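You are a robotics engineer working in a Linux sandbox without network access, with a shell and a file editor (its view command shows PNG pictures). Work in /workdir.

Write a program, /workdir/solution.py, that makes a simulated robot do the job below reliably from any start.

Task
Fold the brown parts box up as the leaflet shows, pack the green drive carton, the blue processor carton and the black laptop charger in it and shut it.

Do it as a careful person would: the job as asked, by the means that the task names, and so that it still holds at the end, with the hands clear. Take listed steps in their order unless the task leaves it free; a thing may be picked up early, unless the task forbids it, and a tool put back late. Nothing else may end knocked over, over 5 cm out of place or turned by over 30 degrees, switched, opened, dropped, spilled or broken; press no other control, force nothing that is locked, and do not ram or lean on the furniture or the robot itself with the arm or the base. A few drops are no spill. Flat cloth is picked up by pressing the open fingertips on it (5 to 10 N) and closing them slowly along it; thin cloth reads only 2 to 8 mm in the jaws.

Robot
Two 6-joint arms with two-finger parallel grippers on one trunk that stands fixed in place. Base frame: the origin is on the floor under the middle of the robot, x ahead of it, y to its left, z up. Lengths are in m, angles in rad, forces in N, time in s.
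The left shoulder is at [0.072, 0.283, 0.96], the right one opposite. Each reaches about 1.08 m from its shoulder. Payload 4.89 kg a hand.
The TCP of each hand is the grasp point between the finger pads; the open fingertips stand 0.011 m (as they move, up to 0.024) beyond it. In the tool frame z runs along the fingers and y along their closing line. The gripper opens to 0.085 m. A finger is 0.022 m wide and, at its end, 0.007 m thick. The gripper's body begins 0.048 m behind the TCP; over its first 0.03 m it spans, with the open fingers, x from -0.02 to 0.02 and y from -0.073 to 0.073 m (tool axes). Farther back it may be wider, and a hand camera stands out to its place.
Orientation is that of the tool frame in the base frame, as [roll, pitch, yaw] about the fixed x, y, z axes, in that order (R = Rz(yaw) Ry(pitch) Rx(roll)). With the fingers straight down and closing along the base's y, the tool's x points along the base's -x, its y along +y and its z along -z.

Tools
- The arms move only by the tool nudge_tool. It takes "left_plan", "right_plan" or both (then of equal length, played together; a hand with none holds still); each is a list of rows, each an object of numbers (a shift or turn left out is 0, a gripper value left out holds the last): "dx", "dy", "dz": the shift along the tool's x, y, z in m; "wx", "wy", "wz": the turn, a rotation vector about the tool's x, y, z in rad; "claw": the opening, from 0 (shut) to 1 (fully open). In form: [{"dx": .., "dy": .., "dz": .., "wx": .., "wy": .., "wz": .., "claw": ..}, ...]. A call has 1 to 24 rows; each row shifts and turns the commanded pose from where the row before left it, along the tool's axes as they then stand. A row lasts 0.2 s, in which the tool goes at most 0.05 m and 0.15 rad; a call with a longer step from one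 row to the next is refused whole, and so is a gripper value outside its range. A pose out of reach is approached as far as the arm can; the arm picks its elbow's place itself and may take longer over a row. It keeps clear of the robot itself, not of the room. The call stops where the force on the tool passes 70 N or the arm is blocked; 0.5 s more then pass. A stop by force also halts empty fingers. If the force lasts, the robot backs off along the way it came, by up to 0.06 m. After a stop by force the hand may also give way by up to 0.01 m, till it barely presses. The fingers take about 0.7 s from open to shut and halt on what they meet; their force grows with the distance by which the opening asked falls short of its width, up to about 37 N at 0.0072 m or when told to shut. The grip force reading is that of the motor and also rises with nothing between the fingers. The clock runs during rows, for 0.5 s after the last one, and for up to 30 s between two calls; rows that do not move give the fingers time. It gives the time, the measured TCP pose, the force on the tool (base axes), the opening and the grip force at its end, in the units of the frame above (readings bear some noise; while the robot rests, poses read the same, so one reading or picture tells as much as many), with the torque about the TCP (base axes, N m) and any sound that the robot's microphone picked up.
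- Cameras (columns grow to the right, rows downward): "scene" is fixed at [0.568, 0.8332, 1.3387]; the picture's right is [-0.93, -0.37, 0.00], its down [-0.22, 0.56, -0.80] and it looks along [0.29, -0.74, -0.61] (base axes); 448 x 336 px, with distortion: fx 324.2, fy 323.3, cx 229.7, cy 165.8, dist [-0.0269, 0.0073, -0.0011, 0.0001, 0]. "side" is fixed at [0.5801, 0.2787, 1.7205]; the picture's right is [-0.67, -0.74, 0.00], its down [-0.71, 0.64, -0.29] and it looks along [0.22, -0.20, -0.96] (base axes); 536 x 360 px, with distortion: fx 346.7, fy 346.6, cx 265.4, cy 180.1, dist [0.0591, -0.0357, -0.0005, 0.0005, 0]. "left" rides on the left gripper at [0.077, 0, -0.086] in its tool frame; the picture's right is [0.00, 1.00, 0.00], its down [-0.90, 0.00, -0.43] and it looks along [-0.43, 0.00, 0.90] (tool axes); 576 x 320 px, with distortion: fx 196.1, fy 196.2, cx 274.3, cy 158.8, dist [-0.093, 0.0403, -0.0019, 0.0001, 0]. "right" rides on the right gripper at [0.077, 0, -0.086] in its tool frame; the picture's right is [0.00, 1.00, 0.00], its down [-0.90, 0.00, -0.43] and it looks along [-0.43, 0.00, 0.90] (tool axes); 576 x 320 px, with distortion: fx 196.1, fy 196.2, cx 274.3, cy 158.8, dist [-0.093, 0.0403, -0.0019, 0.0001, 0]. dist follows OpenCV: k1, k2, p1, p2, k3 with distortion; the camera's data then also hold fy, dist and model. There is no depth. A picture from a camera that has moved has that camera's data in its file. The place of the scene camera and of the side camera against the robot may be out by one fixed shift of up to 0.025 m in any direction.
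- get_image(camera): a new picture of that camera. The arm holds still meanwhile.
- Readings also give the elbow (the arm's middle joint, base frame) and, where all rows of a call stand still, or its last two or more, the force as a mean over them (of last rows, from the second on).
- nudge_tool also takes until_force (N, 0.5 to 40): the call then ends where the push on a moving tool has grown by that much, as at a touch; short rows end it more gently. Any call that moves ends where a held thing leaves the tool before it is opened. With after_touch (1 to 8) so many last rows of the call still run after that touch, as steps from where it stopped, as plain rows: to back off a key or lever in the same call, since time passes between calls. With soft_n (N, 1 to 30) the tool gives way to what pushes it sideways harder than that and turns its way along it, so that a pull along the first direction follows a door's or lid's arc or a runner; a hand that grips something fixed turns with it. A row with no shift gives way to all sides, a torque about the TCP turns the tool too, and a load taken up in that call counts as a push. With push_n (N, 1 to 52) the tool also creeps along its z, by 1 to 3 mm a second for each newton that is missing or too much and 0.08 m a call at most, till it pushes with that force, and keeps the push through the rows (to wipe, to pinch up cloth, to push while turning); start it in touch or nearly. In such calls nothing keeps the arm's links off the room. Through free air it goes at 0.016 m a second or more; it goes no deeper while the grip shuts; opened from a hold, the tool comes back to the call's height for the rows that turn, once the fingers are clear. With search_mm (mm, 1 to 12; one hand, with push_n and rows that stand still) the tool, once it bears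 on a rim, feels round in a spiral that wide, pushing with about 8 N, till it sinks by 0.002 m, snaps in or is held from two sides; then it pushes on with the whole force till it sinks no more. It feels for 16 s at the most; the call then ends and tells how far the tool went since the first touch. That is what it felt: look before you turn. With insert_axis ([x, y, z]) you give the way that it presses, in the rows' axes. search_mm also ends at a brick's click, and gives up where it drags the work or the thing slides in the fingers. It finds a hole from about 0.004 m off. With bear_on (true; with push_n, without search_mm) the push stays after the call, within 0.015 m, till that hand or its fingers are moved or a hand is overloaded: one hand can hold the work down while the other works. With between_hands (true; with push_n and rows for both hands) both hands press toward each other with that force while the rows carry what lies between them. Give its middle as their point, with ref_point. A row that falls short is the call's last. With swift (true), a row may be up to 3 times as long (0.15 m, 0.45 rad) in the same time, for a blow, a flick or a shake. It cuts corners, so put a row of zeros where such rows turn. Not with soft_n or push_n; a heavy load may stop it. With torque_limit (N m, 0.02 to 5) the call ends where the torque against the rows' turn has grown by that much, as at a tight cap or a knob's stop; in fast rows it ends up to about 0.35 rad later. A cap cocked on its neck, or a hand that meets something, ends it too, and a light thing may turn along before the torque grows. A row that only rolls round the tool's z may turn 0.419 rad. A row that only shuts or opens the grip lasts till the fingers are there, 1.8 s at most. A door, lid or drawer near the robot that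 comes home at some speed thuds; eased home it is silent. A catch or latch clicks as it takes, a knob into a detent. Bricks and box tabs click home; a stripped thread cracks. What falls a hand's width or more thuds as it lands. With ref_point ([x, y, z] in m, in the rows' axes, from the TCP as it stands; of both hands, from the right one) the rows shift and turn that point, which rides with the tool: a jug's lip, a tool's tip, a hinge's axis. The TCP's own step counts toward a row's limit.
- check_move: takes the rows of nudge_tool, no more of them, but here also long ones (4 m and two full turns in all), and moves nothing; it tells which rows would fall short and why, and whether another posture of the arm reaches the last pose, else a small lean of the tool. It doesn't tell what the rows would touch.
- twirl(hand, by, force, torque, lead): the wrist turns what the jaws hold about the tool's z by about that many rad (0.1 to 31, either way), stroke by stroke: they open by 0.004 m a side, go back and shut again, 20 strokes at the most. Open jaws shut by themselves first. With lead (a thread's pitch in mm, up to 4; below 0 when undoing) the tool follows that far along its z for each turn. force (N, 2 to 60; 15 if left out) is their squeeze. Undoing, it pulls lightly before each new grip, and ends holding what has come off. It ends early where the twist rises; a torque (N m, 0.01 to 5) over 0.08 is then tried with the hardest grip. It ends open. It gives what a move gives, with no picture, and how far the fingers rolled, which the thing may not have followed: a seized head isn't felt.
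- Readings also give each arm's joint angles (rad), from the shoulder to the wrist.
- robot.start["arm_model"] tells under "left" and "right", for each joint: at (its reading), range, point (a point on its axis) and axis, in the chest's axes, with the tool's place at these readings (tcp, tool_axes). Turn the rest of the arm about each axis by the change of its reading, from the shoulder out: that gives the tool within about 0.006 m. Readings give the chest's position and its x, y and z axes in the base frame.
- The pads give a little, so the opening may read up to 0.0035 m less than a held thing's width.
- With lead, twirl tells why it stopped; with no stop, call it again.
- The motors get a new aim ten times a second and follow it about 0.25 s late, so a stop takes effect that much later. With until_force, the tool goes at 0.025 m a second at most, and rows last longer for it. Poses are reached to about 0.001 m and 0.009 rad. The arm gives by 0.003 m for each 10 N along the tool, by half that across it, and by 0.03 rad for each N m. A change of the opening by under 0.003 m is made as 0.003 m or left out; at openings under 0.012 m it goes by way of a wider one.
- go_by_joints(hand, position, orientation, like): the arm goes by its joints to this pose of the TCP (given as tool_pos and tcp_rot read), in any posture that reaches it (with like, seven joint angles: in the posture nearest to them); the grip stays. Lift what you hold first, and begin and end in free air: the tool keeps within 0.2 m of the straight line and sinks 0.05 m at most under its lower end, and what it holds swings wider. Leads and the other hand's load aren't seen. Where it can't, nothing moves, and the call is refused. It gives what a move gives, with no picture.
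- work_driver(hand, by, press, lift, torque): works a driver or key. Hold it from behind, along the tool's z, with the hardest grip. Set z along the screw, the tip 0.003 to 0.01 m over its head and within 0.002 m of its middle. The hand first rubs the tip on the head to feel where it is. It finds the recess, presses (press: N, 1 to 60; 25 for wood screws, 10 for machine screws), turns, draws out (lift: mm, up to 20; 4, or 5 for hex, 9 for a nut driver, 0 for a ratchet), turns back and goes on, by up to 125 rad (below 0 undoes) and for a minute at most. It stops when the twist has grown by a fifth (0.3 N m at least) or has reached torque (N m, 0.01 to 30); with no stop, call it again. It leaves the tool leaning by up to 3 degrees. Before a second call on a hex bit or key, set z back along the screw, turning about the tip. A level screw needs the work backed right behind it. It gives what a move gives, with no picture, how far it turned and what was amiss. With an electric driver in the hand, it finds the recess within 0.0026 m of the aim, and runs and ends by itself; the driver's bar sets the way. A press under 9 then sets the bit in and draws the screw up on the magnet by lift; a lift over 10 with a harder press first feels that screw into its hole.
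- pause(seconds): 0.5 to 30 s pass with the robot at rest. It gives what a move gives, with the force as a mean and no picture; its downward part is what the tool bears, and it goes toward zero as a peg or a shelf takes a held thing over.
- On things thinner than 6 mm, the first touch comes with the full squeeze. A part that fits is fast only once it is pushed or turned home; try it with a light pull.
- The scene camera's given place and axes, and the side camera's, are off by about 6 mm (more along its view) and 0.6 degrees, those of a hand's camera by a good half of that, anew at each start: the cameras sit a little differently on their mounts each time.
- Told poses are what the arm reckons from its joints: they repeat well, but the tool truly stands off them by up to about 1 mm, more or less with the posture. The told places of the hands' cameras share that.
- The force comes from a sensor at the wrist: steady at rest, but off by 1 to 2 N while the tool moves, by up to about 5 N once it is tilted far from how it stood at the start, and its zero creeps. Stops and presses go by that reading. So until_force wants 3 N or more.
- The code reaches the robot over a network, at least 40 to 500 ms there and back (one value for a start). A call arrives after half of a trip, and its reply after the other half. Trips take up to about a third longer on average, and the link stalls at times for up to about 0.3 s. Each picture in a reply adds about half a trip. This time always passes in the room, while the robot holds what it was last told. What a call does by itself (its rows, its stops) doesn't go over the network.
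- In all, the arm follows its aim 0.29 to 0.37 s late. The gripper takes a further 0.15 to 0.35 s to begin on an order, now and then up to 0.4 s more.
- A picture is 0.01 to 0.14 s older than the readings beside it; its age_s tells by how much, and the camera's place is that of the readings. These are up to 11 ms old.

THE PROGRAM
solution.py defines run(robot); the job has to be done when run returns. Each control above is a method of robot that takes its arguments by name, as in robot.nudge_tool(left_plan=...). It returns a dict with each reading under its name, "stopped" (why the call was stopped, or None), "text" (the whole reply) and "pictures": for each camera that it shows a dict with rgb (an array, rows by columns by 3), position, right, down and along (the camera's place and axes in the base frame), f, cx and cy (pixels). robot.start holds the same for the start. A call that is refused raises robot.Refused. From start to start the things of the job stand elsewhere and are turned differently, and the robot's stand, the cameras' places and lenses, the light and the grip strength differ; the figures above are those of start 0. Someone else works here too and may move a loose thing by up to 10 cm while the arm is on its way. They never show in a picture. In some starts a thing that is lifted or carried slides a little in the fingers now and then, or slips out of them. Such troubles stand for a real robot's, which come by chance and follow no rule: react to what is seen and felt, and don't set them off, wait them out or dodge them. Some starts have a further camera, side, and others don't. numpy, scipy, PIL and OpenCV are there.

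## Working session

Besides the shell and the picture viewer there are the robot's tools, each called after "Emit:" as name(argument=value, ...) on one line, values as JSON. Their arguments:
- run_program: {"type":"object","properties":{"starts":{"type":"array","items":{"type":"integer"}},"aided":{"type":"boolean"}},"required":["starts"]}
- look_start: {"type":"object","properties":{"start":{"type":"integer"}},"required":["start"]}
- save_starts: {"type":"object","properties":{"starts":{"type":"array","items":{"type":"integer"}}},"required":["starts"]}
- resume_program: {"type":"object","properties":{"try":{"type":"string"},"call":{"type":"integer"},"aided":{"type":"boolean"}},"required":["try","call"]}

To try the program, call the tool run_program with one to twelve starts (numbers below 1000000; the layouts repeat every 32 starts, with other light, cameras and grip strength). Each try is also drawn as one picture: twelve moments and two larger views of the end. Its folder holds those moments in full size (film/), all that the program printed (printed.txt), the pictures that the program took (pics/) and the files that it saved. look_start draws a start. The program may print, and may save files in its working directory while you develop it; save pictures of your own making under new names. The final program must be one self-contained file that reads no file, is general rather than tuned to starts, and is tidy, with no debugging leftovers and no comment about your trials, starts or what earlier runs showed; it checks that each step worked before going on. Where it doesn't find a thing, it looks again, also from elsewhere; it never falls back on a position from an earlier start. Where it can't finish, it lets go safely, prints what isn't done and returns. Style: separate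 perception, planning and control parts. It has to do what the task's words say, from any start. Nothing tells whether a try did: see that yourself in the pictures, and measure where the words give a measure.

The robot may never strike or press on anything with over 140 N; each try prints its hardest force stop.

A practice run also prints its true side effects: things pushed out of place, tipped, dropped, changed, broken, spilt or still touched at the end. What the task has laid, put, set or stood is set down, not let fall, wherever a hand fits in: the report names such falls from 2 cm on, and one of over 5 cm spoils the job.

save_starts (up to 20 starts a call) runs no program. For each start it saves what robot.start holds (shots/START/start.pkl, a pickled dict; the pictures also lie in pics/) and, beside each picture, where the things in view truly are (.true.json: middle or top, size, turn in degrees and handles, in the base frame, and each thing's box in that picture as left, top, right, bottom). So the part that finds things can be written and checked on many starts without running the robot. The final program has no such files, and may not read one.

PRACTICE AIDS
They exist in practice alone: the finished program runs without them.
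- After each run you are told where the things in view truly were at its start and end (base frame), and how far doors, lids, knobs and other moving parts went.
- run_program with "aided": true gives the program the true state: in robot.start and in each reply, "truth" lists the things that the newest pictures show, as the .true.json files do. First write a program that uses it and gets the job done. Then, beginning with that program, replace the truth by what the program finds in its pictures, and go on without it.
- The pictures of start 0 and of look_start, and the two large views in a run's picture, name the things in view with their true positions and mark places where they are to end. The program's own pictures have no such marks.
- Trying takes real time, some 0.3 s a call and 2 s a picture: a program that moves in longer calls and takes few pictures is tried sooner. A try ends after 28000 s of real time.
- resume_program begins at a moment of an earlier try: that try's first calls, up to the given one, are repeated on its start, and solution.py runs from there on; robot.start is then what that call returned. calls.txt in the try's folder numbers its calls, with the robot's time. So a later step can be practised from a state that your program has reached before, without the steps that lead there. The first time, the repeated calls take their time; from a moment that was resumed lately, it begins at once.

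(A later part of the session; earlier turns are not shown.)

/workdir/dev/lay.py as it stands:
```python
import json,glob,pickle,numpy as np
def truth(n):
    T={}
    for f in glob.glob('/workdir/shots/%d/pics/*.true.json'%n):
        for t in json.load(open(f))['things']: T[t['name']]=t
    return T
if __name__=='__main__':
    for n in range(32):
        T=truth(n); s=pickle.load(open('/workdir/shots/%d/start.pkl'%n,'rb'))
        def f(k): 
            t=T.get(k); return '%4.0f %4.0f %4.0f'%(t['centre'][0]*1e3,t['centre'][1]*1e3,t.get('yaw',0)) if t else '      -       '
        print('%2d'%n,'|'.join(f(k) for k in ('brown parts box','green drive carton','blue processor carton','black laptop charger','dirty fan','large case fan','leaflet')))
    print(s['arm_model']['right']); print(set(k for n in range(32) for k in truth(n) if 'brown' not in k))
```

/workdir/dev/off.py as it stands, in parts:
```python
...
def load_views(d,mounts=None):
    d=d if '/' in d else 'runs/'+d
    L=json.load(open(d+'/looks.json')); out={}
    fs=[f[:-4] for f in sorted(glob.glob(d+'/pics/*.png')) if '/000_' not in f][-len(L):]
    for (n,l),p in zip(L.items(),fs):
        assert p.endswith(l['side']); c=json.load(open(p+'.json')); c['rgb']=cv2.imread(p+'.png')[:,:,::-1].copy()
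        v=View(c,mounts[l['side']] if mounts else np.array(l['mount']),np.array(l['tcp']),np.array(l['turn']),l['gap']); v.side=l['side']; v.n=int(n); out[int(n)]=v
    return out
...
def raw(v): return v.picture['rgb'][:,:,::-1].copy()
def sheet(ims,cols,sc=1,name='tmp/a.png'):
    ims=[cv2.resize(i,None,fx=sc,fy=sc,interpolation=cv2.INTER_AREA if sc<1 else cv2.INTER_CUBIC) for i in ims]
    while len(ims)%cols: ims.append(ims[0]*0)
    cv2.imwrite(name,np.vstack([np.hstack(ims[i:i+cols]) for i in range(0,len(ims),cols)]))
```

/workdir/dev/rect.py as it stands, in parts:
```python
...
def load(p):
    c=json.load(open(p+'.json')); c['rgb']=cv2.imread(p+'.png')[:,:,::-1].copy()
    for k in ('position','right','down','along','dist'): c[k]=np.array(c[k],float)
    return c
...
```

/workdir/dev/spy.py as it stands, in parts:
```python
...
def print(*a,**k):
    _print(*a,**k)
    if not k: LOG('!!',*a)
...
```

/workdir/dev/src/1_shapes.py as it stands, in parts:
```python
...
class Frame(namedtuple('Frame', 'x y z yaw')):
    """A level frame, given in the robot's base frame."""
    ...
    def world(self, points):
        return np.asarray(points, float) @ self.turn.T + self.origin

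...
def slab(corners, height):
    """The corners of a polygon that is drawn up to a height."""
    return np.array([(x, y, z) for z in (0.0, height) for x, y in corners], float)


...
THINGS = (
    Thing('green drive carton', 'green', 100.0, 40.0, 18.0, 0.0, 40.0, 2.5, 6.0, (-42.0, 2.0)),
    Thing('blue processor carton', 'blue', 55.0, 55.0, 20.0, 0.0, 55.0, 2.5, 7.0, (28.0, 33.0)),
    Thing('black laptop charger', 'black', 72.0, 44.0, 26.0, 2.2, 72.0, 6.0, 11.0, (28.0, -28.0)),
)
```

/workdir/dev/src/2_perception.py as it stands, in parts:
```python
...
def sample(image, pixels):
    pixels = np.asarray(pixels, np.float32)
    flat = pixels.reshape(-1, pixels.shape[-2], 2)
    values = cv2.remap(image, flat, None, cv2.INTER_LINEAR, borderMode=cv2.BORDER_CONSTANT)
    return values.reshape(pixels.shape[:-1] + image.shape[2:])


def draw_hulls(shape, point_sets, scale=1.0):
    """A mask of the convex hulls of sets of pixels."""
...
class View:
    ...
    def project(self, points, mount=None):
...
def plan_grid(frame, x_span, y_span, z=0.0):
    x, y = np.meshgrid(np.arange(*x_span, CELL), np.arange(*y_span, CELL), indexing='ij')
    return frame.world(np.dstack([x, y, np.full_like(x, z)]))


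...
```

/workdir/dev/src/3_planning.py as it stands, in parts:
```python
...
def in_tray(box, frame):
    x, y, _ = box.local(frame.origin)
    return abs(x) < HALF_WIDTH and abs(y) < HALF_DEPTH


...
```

```bash
cd /workdir && sed -n 316,345p runs/040_start7/log.txt | cut -c1-200; echo ...; sed -n 346,372p runs/040_start7/log.txt | cut -c1-160 | grep -v "find\|fit"; for s in 8:341 16:268 2:317 4:309 10:280 11:306 6:314; do n=${s#*:}; echo "--- ${s%:*}"; sed -n $((n-4)),$((n+1))p runs/040_start${s%:*}/log.txt | cut -c1-200; done
```

```text
#280 fetch:433 R[133.1 -274.8 97.1][-0.0 -0.9 1.0] 
#281 fetch:434 R[83.4 -185.3 169.5] 
#282 tour:111 R[83.9 -185.8 200.4][0.7 0.7 -0.9] 
#283 look_from:55 R[73.6 -225.2 239.7][-1.4 1.2 0.6]g85.1 
   find black q [0.78 0.93] [1.5 1.0 -0.6]
#286 look_from:55 R[134.1 -273.1 84.0]g85.1 
   find black q [0.77 0.90 0.86] [0.5 -1.0 -0.6]
#289 grip:461 R[134.7 -273.9 69.9]g85.1 
#290 grip:462 R[133.4 -274.2 15.9]g85.1 
#291 grip:464 R[133.5 -274.2 11.3]g72.0/20N 
#292 carry:472 R[92.3 -198.4 80.6]g66.1 black[114 -221 22 159 90] stopped in row 12 (right hand): the held thing left the tool; the commanded pose is now th
!! Trying again, as the thing slipped out of the fingers.
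#293 let_go:50 R[92.0 -197.8 125.1]g66.1 
#294 inspect:90 R[92.0 -197.7 169.9]g66.1 
#295 look_from:55 L[-0.3 198.9 220.4]g85.1 R[-0.4 -109.9 199.9][0.9 -0.9 -0.4]g85.1 
   fit moved [0.2 -0.1 0.2] true [-1.1 -1.1 -0.5] sup 0.96 ns=91 fs=91 front=91 back=33 nw=89 fw=87 0.4s
   fit moved [0.2 -0.7 0.2] true [-1.1 -0.5 -0.5] sup 0.58 floor=7 ns=94 fs=93 front=91 back=40 nw=89 fw=87 1.5s
#298 pack:400 L[-0.3 340.7 219.6] 
#299 look_from:55 R[73.0 -226.2 239.2]g85.1 
   find black q [0.41 0.35] NONE
#301 look_from:55 R[33.0 -185.6 240.9]g85.1 
   find black q [0.45 0.16] NONE
#303 look_from:55 R[74.2 -75.4 239.1][0.6 -0.4 -1.0]g85.1 
   find black q [0.62 0.74] [1.9 5.7 -1.1]
#305 look_from:55 R[116.9 -216.1 85.1][0.2 0.9 1.0]g85.1 
   find black q [0.46 0.42] NONE
#307 look_from:55 R[136.0 -165.1 112.9]g85.1 
   find black q [0.37 0.20] NONE
#309 tour:111 R[135.6 -165.5 199.8]g85.1 
#310 look_from:55 R[71.9 -225.4 239.2]g85.1 
...
#312 look_from:55 R[33.4 -185.6 240.9]g85.1 
#314 look_from:55 R[73.4 -75.9 240.2]g85.1 
#316 look_from:55 R[117.5 -216.8 84.5]g85.1 
#318 look_from:55 R[136.3 -164.8 113.0]g85.1 
#320 tour:111 R[136.9 -164.4 199.8]g85.1 
#321 look_from:55 R[72.4 -225.4 240.4]g85.1 
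#323 look_from:55 R[33.0 -185.6 240.3][0.8 -1.3 -0.3]g85.1 
#325 look_from:55 R[73.4 -75.1 240.6]g85.1 
#327 look_from:55 R[117.7 -216.5 84.8][-1.2 0.6 1.3]g85.1 
#329 look_from:55 R[135.6 -164.8 112.8]g85.1 
#331 tour:111 R[137.0 -165.7 200.2]g85.1 
#332 look_from:55 R[71.6 -224.9 240.2][1.2 -1.0 1.2]g85.1 
#334 look_from:55 R[33.0 -185.2 240.6][-0.5 -0.2 -1.3]g85.1 
#336 look_from:55 R[73.9 -75.4 240.5]g85.1 
--- 8
#297 grip:461 R[136.4 -273.9 69.6][0.5 -0.5 1.0]g85.1 
#298 grip:462 R[136.3 -273.5 15.7]g85.1 
#299 grip:464 R[136.3 -273.6 11.2]g72.0/23N 
#300 carry:472 R[95.3 -199.3 80.8]g65.5 black[112 -224 12 83 0] stopped in row 9 (right hand): the held thing left the tool; the commanded pose is now the
!! Trying again, as the thing slipped out of the fingers.
#301 let_go:50 R[95.2 -199.3 124.9][-1.1 0.5 -0.9]g65.5 
--- 16
#230 grip:461 R[88.6 -259.1 68.8]g60.5 
#231 grip:462 R[88.5 -258.7 9.2]g60.5 
#232 grip:464 R[88.5 -258.7 5.6]g39.7/5N 
#233 carry:472 R[73.5 -216.8 77.6]g36.5 green[89 -255 9 -9 0] stopped in row 7 (right hand): the held thing left the tool; the commanded pose is now the
!! Trying again, as the thing slipped out of the fingers.
#234 let_go:50 R[73.7 -215.9 125.1]g36.5 
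--- 2
   find blue q [0.85] [-0.5 -1.4 -0.2]
#271 grip:461 R[7.4 -188.7 70.4]g75.2 blue[-20 -270 9 -179 0] 
#272 grip:462 R[7.5 -188.6 12.3]g75.2 
#273 grip:464 R[7.6 -188.5 6.5]g52.4 
!! Trying again, as the blue processor carton isn't square between the fingers.
#274 let_go:50 R[7.6 -189.0 125.7]g52.4 
--- 4
   find blue q [0.90] [0.9 0.1 -0.1]
#265 grip:461 R[-5.0 -246.0 70.8]g75.2 
#266 grip:462 R[-4.3 -245.9 11.2]g75.2 blue[24 -294 10 81 0] 
#267 grip:464 R[-4.3 -245.8 5.3]g52.4 
!! Trying again, as the blue processor carton isn't square between the fingers.
#268 let_go:50 R[-4.5 -245.5 125.3][0.7 0.0 -1.4]g52.4 
--- 10
   find green q [0.87] [1.1 0.9 0.1]
#242 grip:461 R[112.0 -258.2 68.4]g60.0 
#243 grip:462 R[112.2 -258.1 9.9]g60.0 green[146 -171 8 168 0] 
#244 grip:464 R[112.2 -258.1 6.1]g37.9 
!! Trying again, as the green drive carton isn't square between the fingers.
#245 let_go:50 R[112.0 -258.2 124.8]g37.9 
--- 11
   find blue q [0.93] [0.3 -0.7 0.0]
#269 grip:461 R[3.8 -250.6 70.1]g75.1 
#270 grip:462 R[3.9 -250.7 12.5]g75.1 blue[62 -248 10 -156 0] 
#271 grip:464 R[3.8 -250.7 6.7]g52.4 
!! Trying again, as the blue processor carton isn't square between the fingers.
#272 let_go:50 R[4.4 -249.8 124.9]g52.4 
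--- 6
#278 set_down:479 R[26.9 34.0 15.8]g54.5/8N blue[27 33 13 90 0] stopped in row 16 (right hand): touch ies on the row's line, as far along as 
#279 set_down:483 R[28.1 33.4 17.4]g62.0 
#280 set_down:484 R[28.5 33.3 100.0]g62.0 
#281 tour:111 R[27.8 32.4 166.0][-0.4 0.8 1.0]g62.0 right hand out of reach, approached as far as the arm can: row 3 (row 3: joint 3 at its en
!! Trying again, as the right hand cannot reach there.
#282 look_from:55 L[-0.7 200.4 220.2]g85.3 R[-0.7 -110.4 200.3]g85.3 
```

```bash
cd /workdir && cat dev/v.py; python3 dev/v.py 040_start7 299 301 303 305 307 286
```

```text
exec(open('dev/off.py').read())
V=load_views(sys.argv[1]); ims=[]
for n in sys.argv[2:]:
    v=V[int(n)]; a=raw(v); cv2.putText(a,n,(4,16),0,.55,(0,0,255),2); ims+=[a,classes(v)]
sheet(ims,4 if len(ims)>6 else 2,0.75 if len(ims)>6 else 1)Traceback (most recent call last):
  File "/workdir/dev/v.py", line 4, in <module>
    v=V[int(n)]; a=raw(v); cv2.putText(a,n,(4,16),0,.55,(0,0,255),2); ims+=[a,classes(v)]
      ~^^^^^^^^
KeyError: 299
```

View /workdir/tmp/a.png

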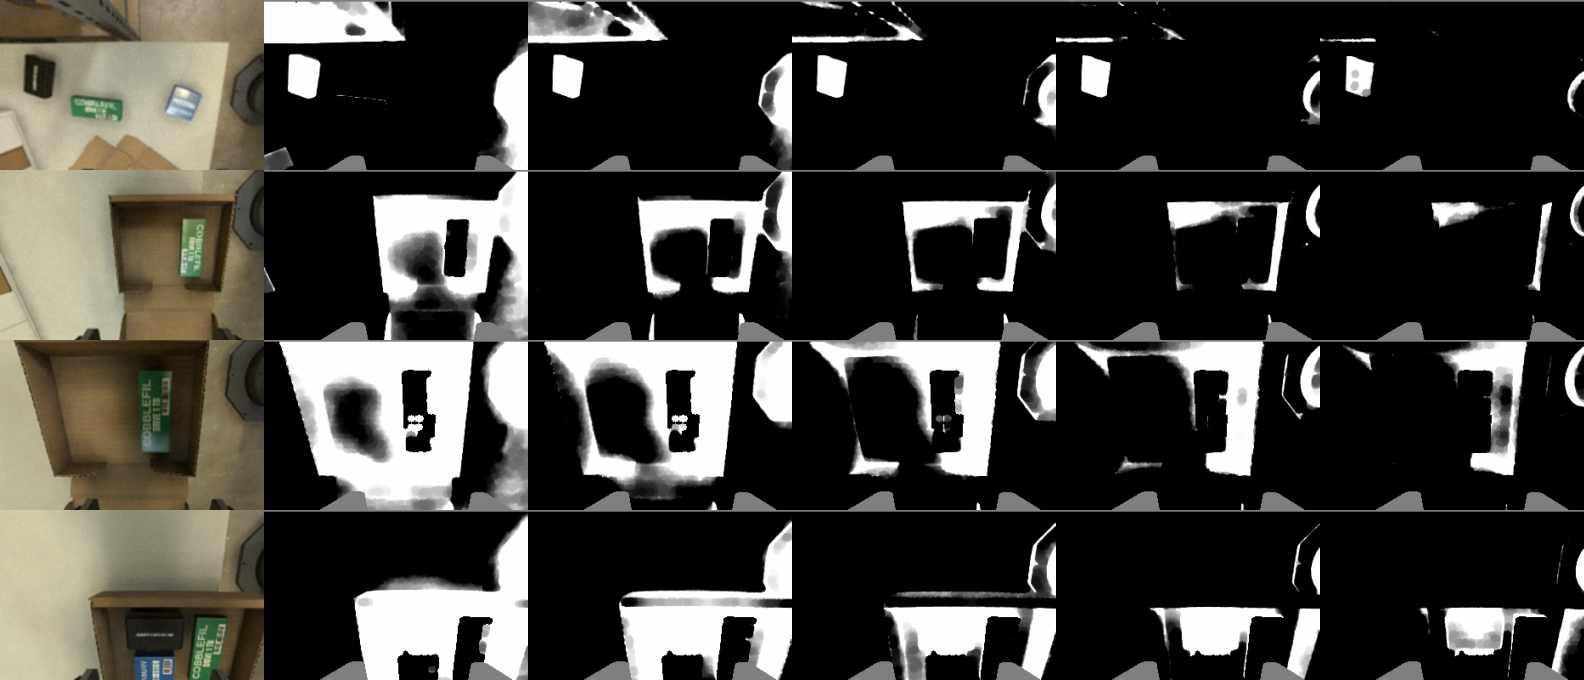

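```bash
cd /workdir && python3 - <<'EOF'
exec(open('dev/off.py').read())
V=load_views('040_start7'); ims=[]
for n in (300,302,304,306,308,287):
    a=raw(V[n]); cv2.putText(a,str(n),(4,16),0,.55,(0,0,255),2); ims.append(a)
sheet(ims,2,1.2)
EOF
```

```text
Traceback (most recent call last):
  File "<stdin>", line 4, in <module>
KeyError: 287
```

View /workdir/tmp/a.png

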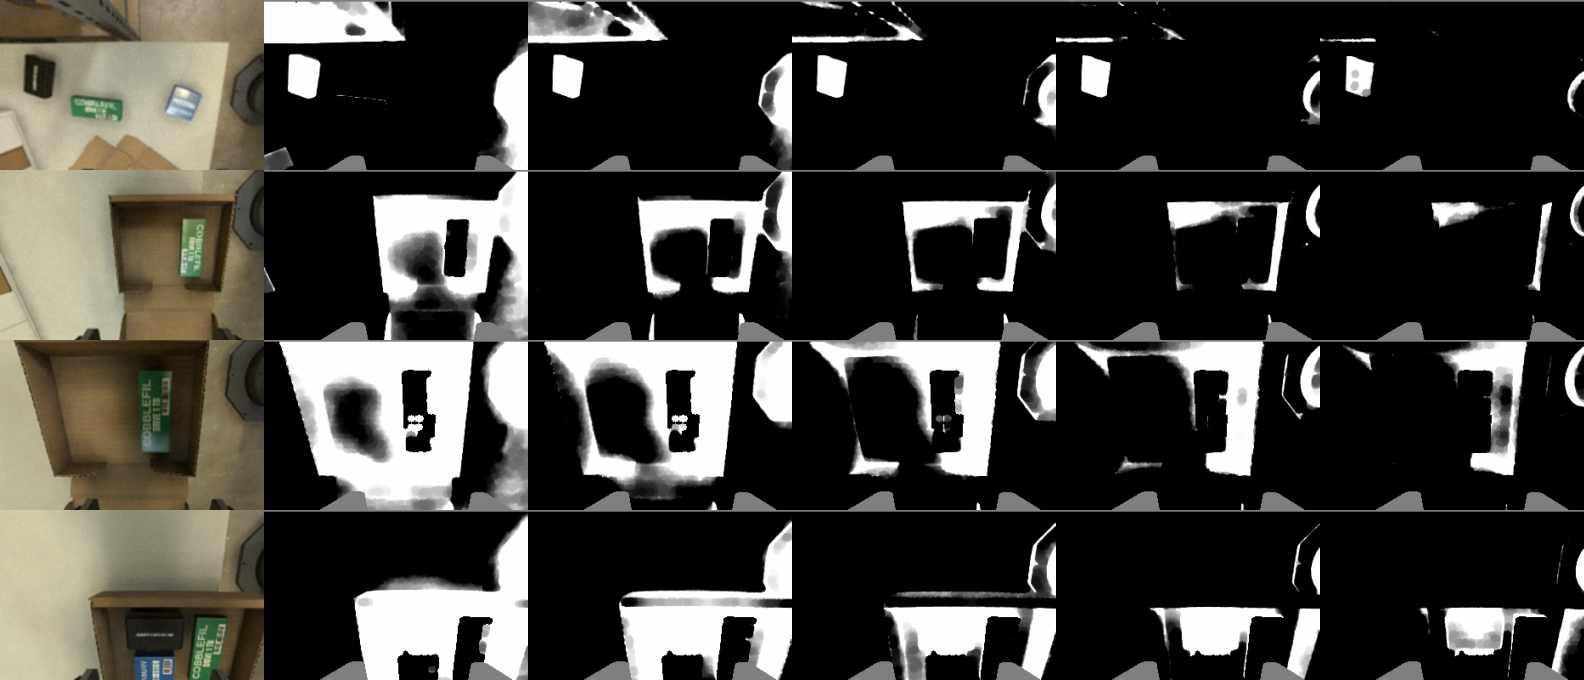

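```bash
cd /workdir && python3 - <<'EOF'
exec(open('dev/off.py').read())
V=load_views('040_start7'); ims=[]
ns=[n for n in V if 284<=n<=308 and n not in (296,297)]; print(ns)
for n in ns[-6:]:
    a=raw(V[n]); cv2.putText(a,str(n),(4,16),0,.55,(0,0,255),2); ims.append(a)
sheet(ims,2,1.0)
EOF
```

```text
[285, 288, 300, 302, 304, 306, 308]
```

View /workdir/tmp/a.png

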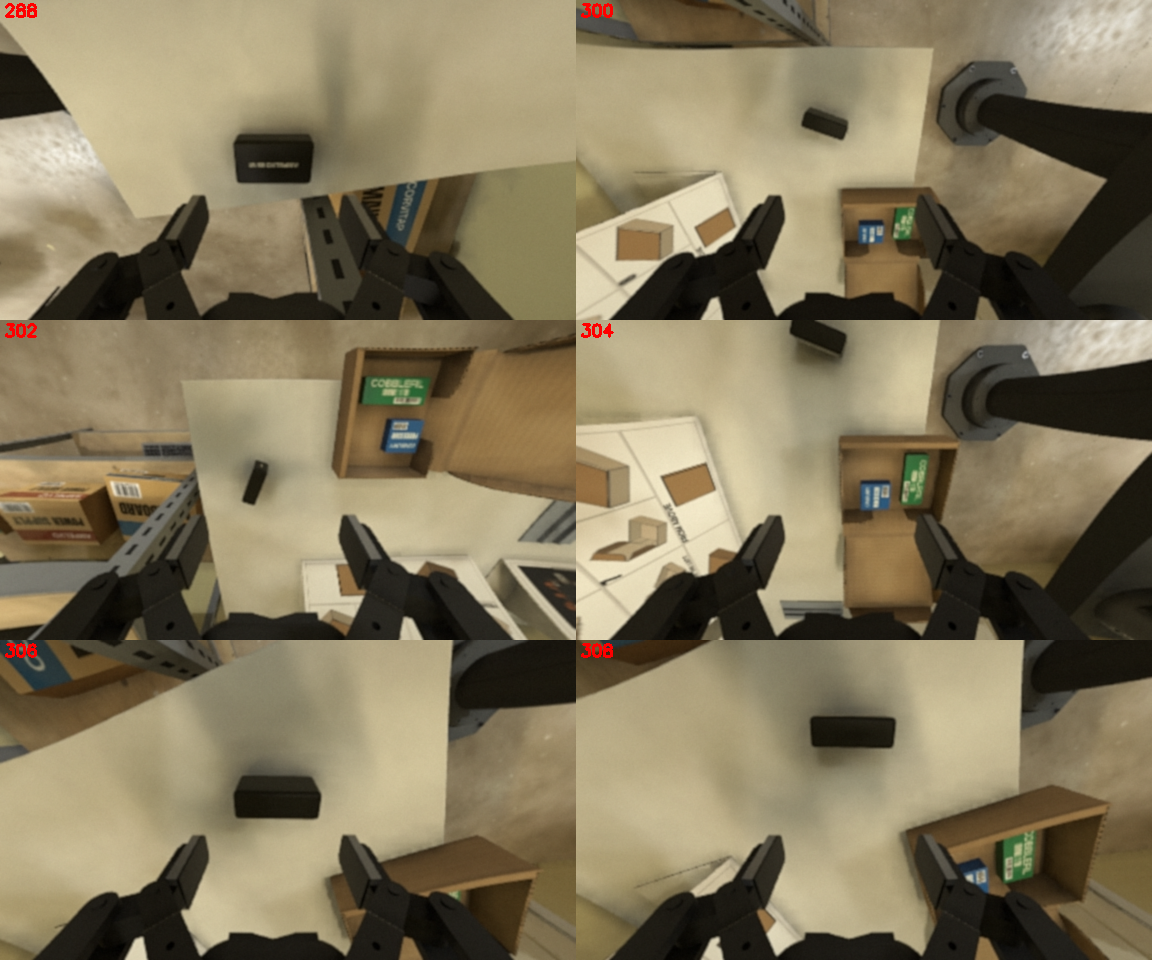

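```bash
cd /workdir && python3 - <<'EOF'
exec(open('dev/off.py').read())
T=truth(0); print(T['black laptop charger']); print(T['leaflet'] if 'leaflet' in T else sorted(k for k in T if 'brown' not in k))
for run in ('040_start7','040_start8','040_start6','040_start20','040_start2','040_start11','040_start13'):
    V=load_views(run); L=json.load(open('runs/%s/looks.json'%run))
    for n,v in V.items():
        l=L[str(n)]
        if not l['box'] or 'black' not in l['truth'] or v.side!='right': continue
        t=l['truth']['black']; B=Frame(*l['box']); c=np.array(t[:3])*1e3; F=Frame(c[0],c[1],c[2],t[3])
        if not in_tray(B,F): continue
        p=v.project(plan_grid(F,(-30,31),(-18,19),12)); fr=sample(v.free,p).mean()
        if fr<.9: continue
        lg=np.log(cv2.GaussianBlur(v.rgb,(0,0),1)); warm=lg[...,0]-lg[...,2]
        q=v.project(plan_grid(B,(-86,87),(-66,73),3)); cov=draw_hulls(v.shape,[v.project(Frame(*np.array(l['truth'][k.colour][:2])*1e3,B.z,l['truth'][k.colour][3]).world(slab(k.corners,k.height+4)*[1.1,1.1,1])) for k in THINGS])
        m=(sample(np.float32(cov),q)<.1)&(sample(v.free,q)>.9)
        print(run,n,'charger bright',np.percentile(sample(v.bright,p),[10,50,70]).round(2).tolist(),'warm',np.percentile(sample(warm,p),[20,50,80]).round(2).tolist(),'| card bright',np.percentile(sample(v.bright,q)[m],[3,20,50]).round(2).tolist(),'warm',np.percentile(sample(warm,q)[m],[3,20,50]).round(2).tolist()); break
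EOF
```

```text
{'name': 'black laptop charger', 'centre': [0.927, -0.143, 0.753], 'size': [0.072, 0.044, 0.026], 'yaw': -114.0, 'tilt': 0, 'foot_top_z': [0.74, 0.766], 'box': [82, 237, 118, 261]}
['black laptop charger', 'blue processor carton', 'dirty fan', 'green drive carton', 'large case fan', 'large fan rotor', 'small fan rotor']
040_start8 321 charger bright [-2.11, -1.95, -1.85] warm [0.21, 0.32, 0.38] | card bright [-1.96, -1.5, -1.25] warm [0.26, 0.33, 0.4]
040_start6 303 charger bright [-2.05, -1.78, -1.6] warm [0.07, 0.15, 0.25] | card bright [-1.74, -1.29, -1.08] warm [0.26, 0.28, 0.33]
040_start20 317 charger bright [-2.01, -1.86, -1.8] warm [0.15, 0.21, 0.27] | card bright [-1.79, -1.33, -1.15] warm [0.21, 0.25, 0.35]
040_start2 325 charger bright [-2.02, -1.91, -1.83] warm [0.22, 0.27, 0.34] | card bright [-1.96, -1.45, -1.22] warm [0.19, 0.26, 0.44]
040_start11 322 charger bright [-2.05, -1.88, -1.84] warm [0.16, 0.22, 0.27] | card bright [-1.9, -1.48, -1.26] warm [0.19, 0.24, 0.4]
040_start13 314 charger bright [-1.96, -1.83, -1.78] warm [0.12, 0.2, 0.25] | card bright [-1.81, -1.33, -1.12] warm [0.14, 0.2, 0.32]
```

```bash
cd /workdir && python3 - <<'EOF'
exec(open('dev/off.py').read())
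ims=[]
for run,n in (('040_start8',321),('040_start6',303),('040_start20',317),('040_start2',325),('040_start11',322),('040_start13',314)):
    v=load_views(run)[n]; L=json.load(open('runs/%s/looks.json'%run)); B=Frame(*L[str(n)]['box']); c=v.project(B.world([0,0,20.])).astype(int)
    y0=max(c[1]-70,0); x0=c[0]-80
    a=raw(v)[y0:y0+140,x0:x0+160]; b=np.uint8(np.clip((v.bright+2.4)/1.6*255,0,255))[y0:y0+140,x0:x0+160]
    ims+=[a,cv2.cvtColor(b,cv2.COLOR_GRAY2BGR)]
sheet(ims,4,2)
EOF
```

```text
(no output)
```

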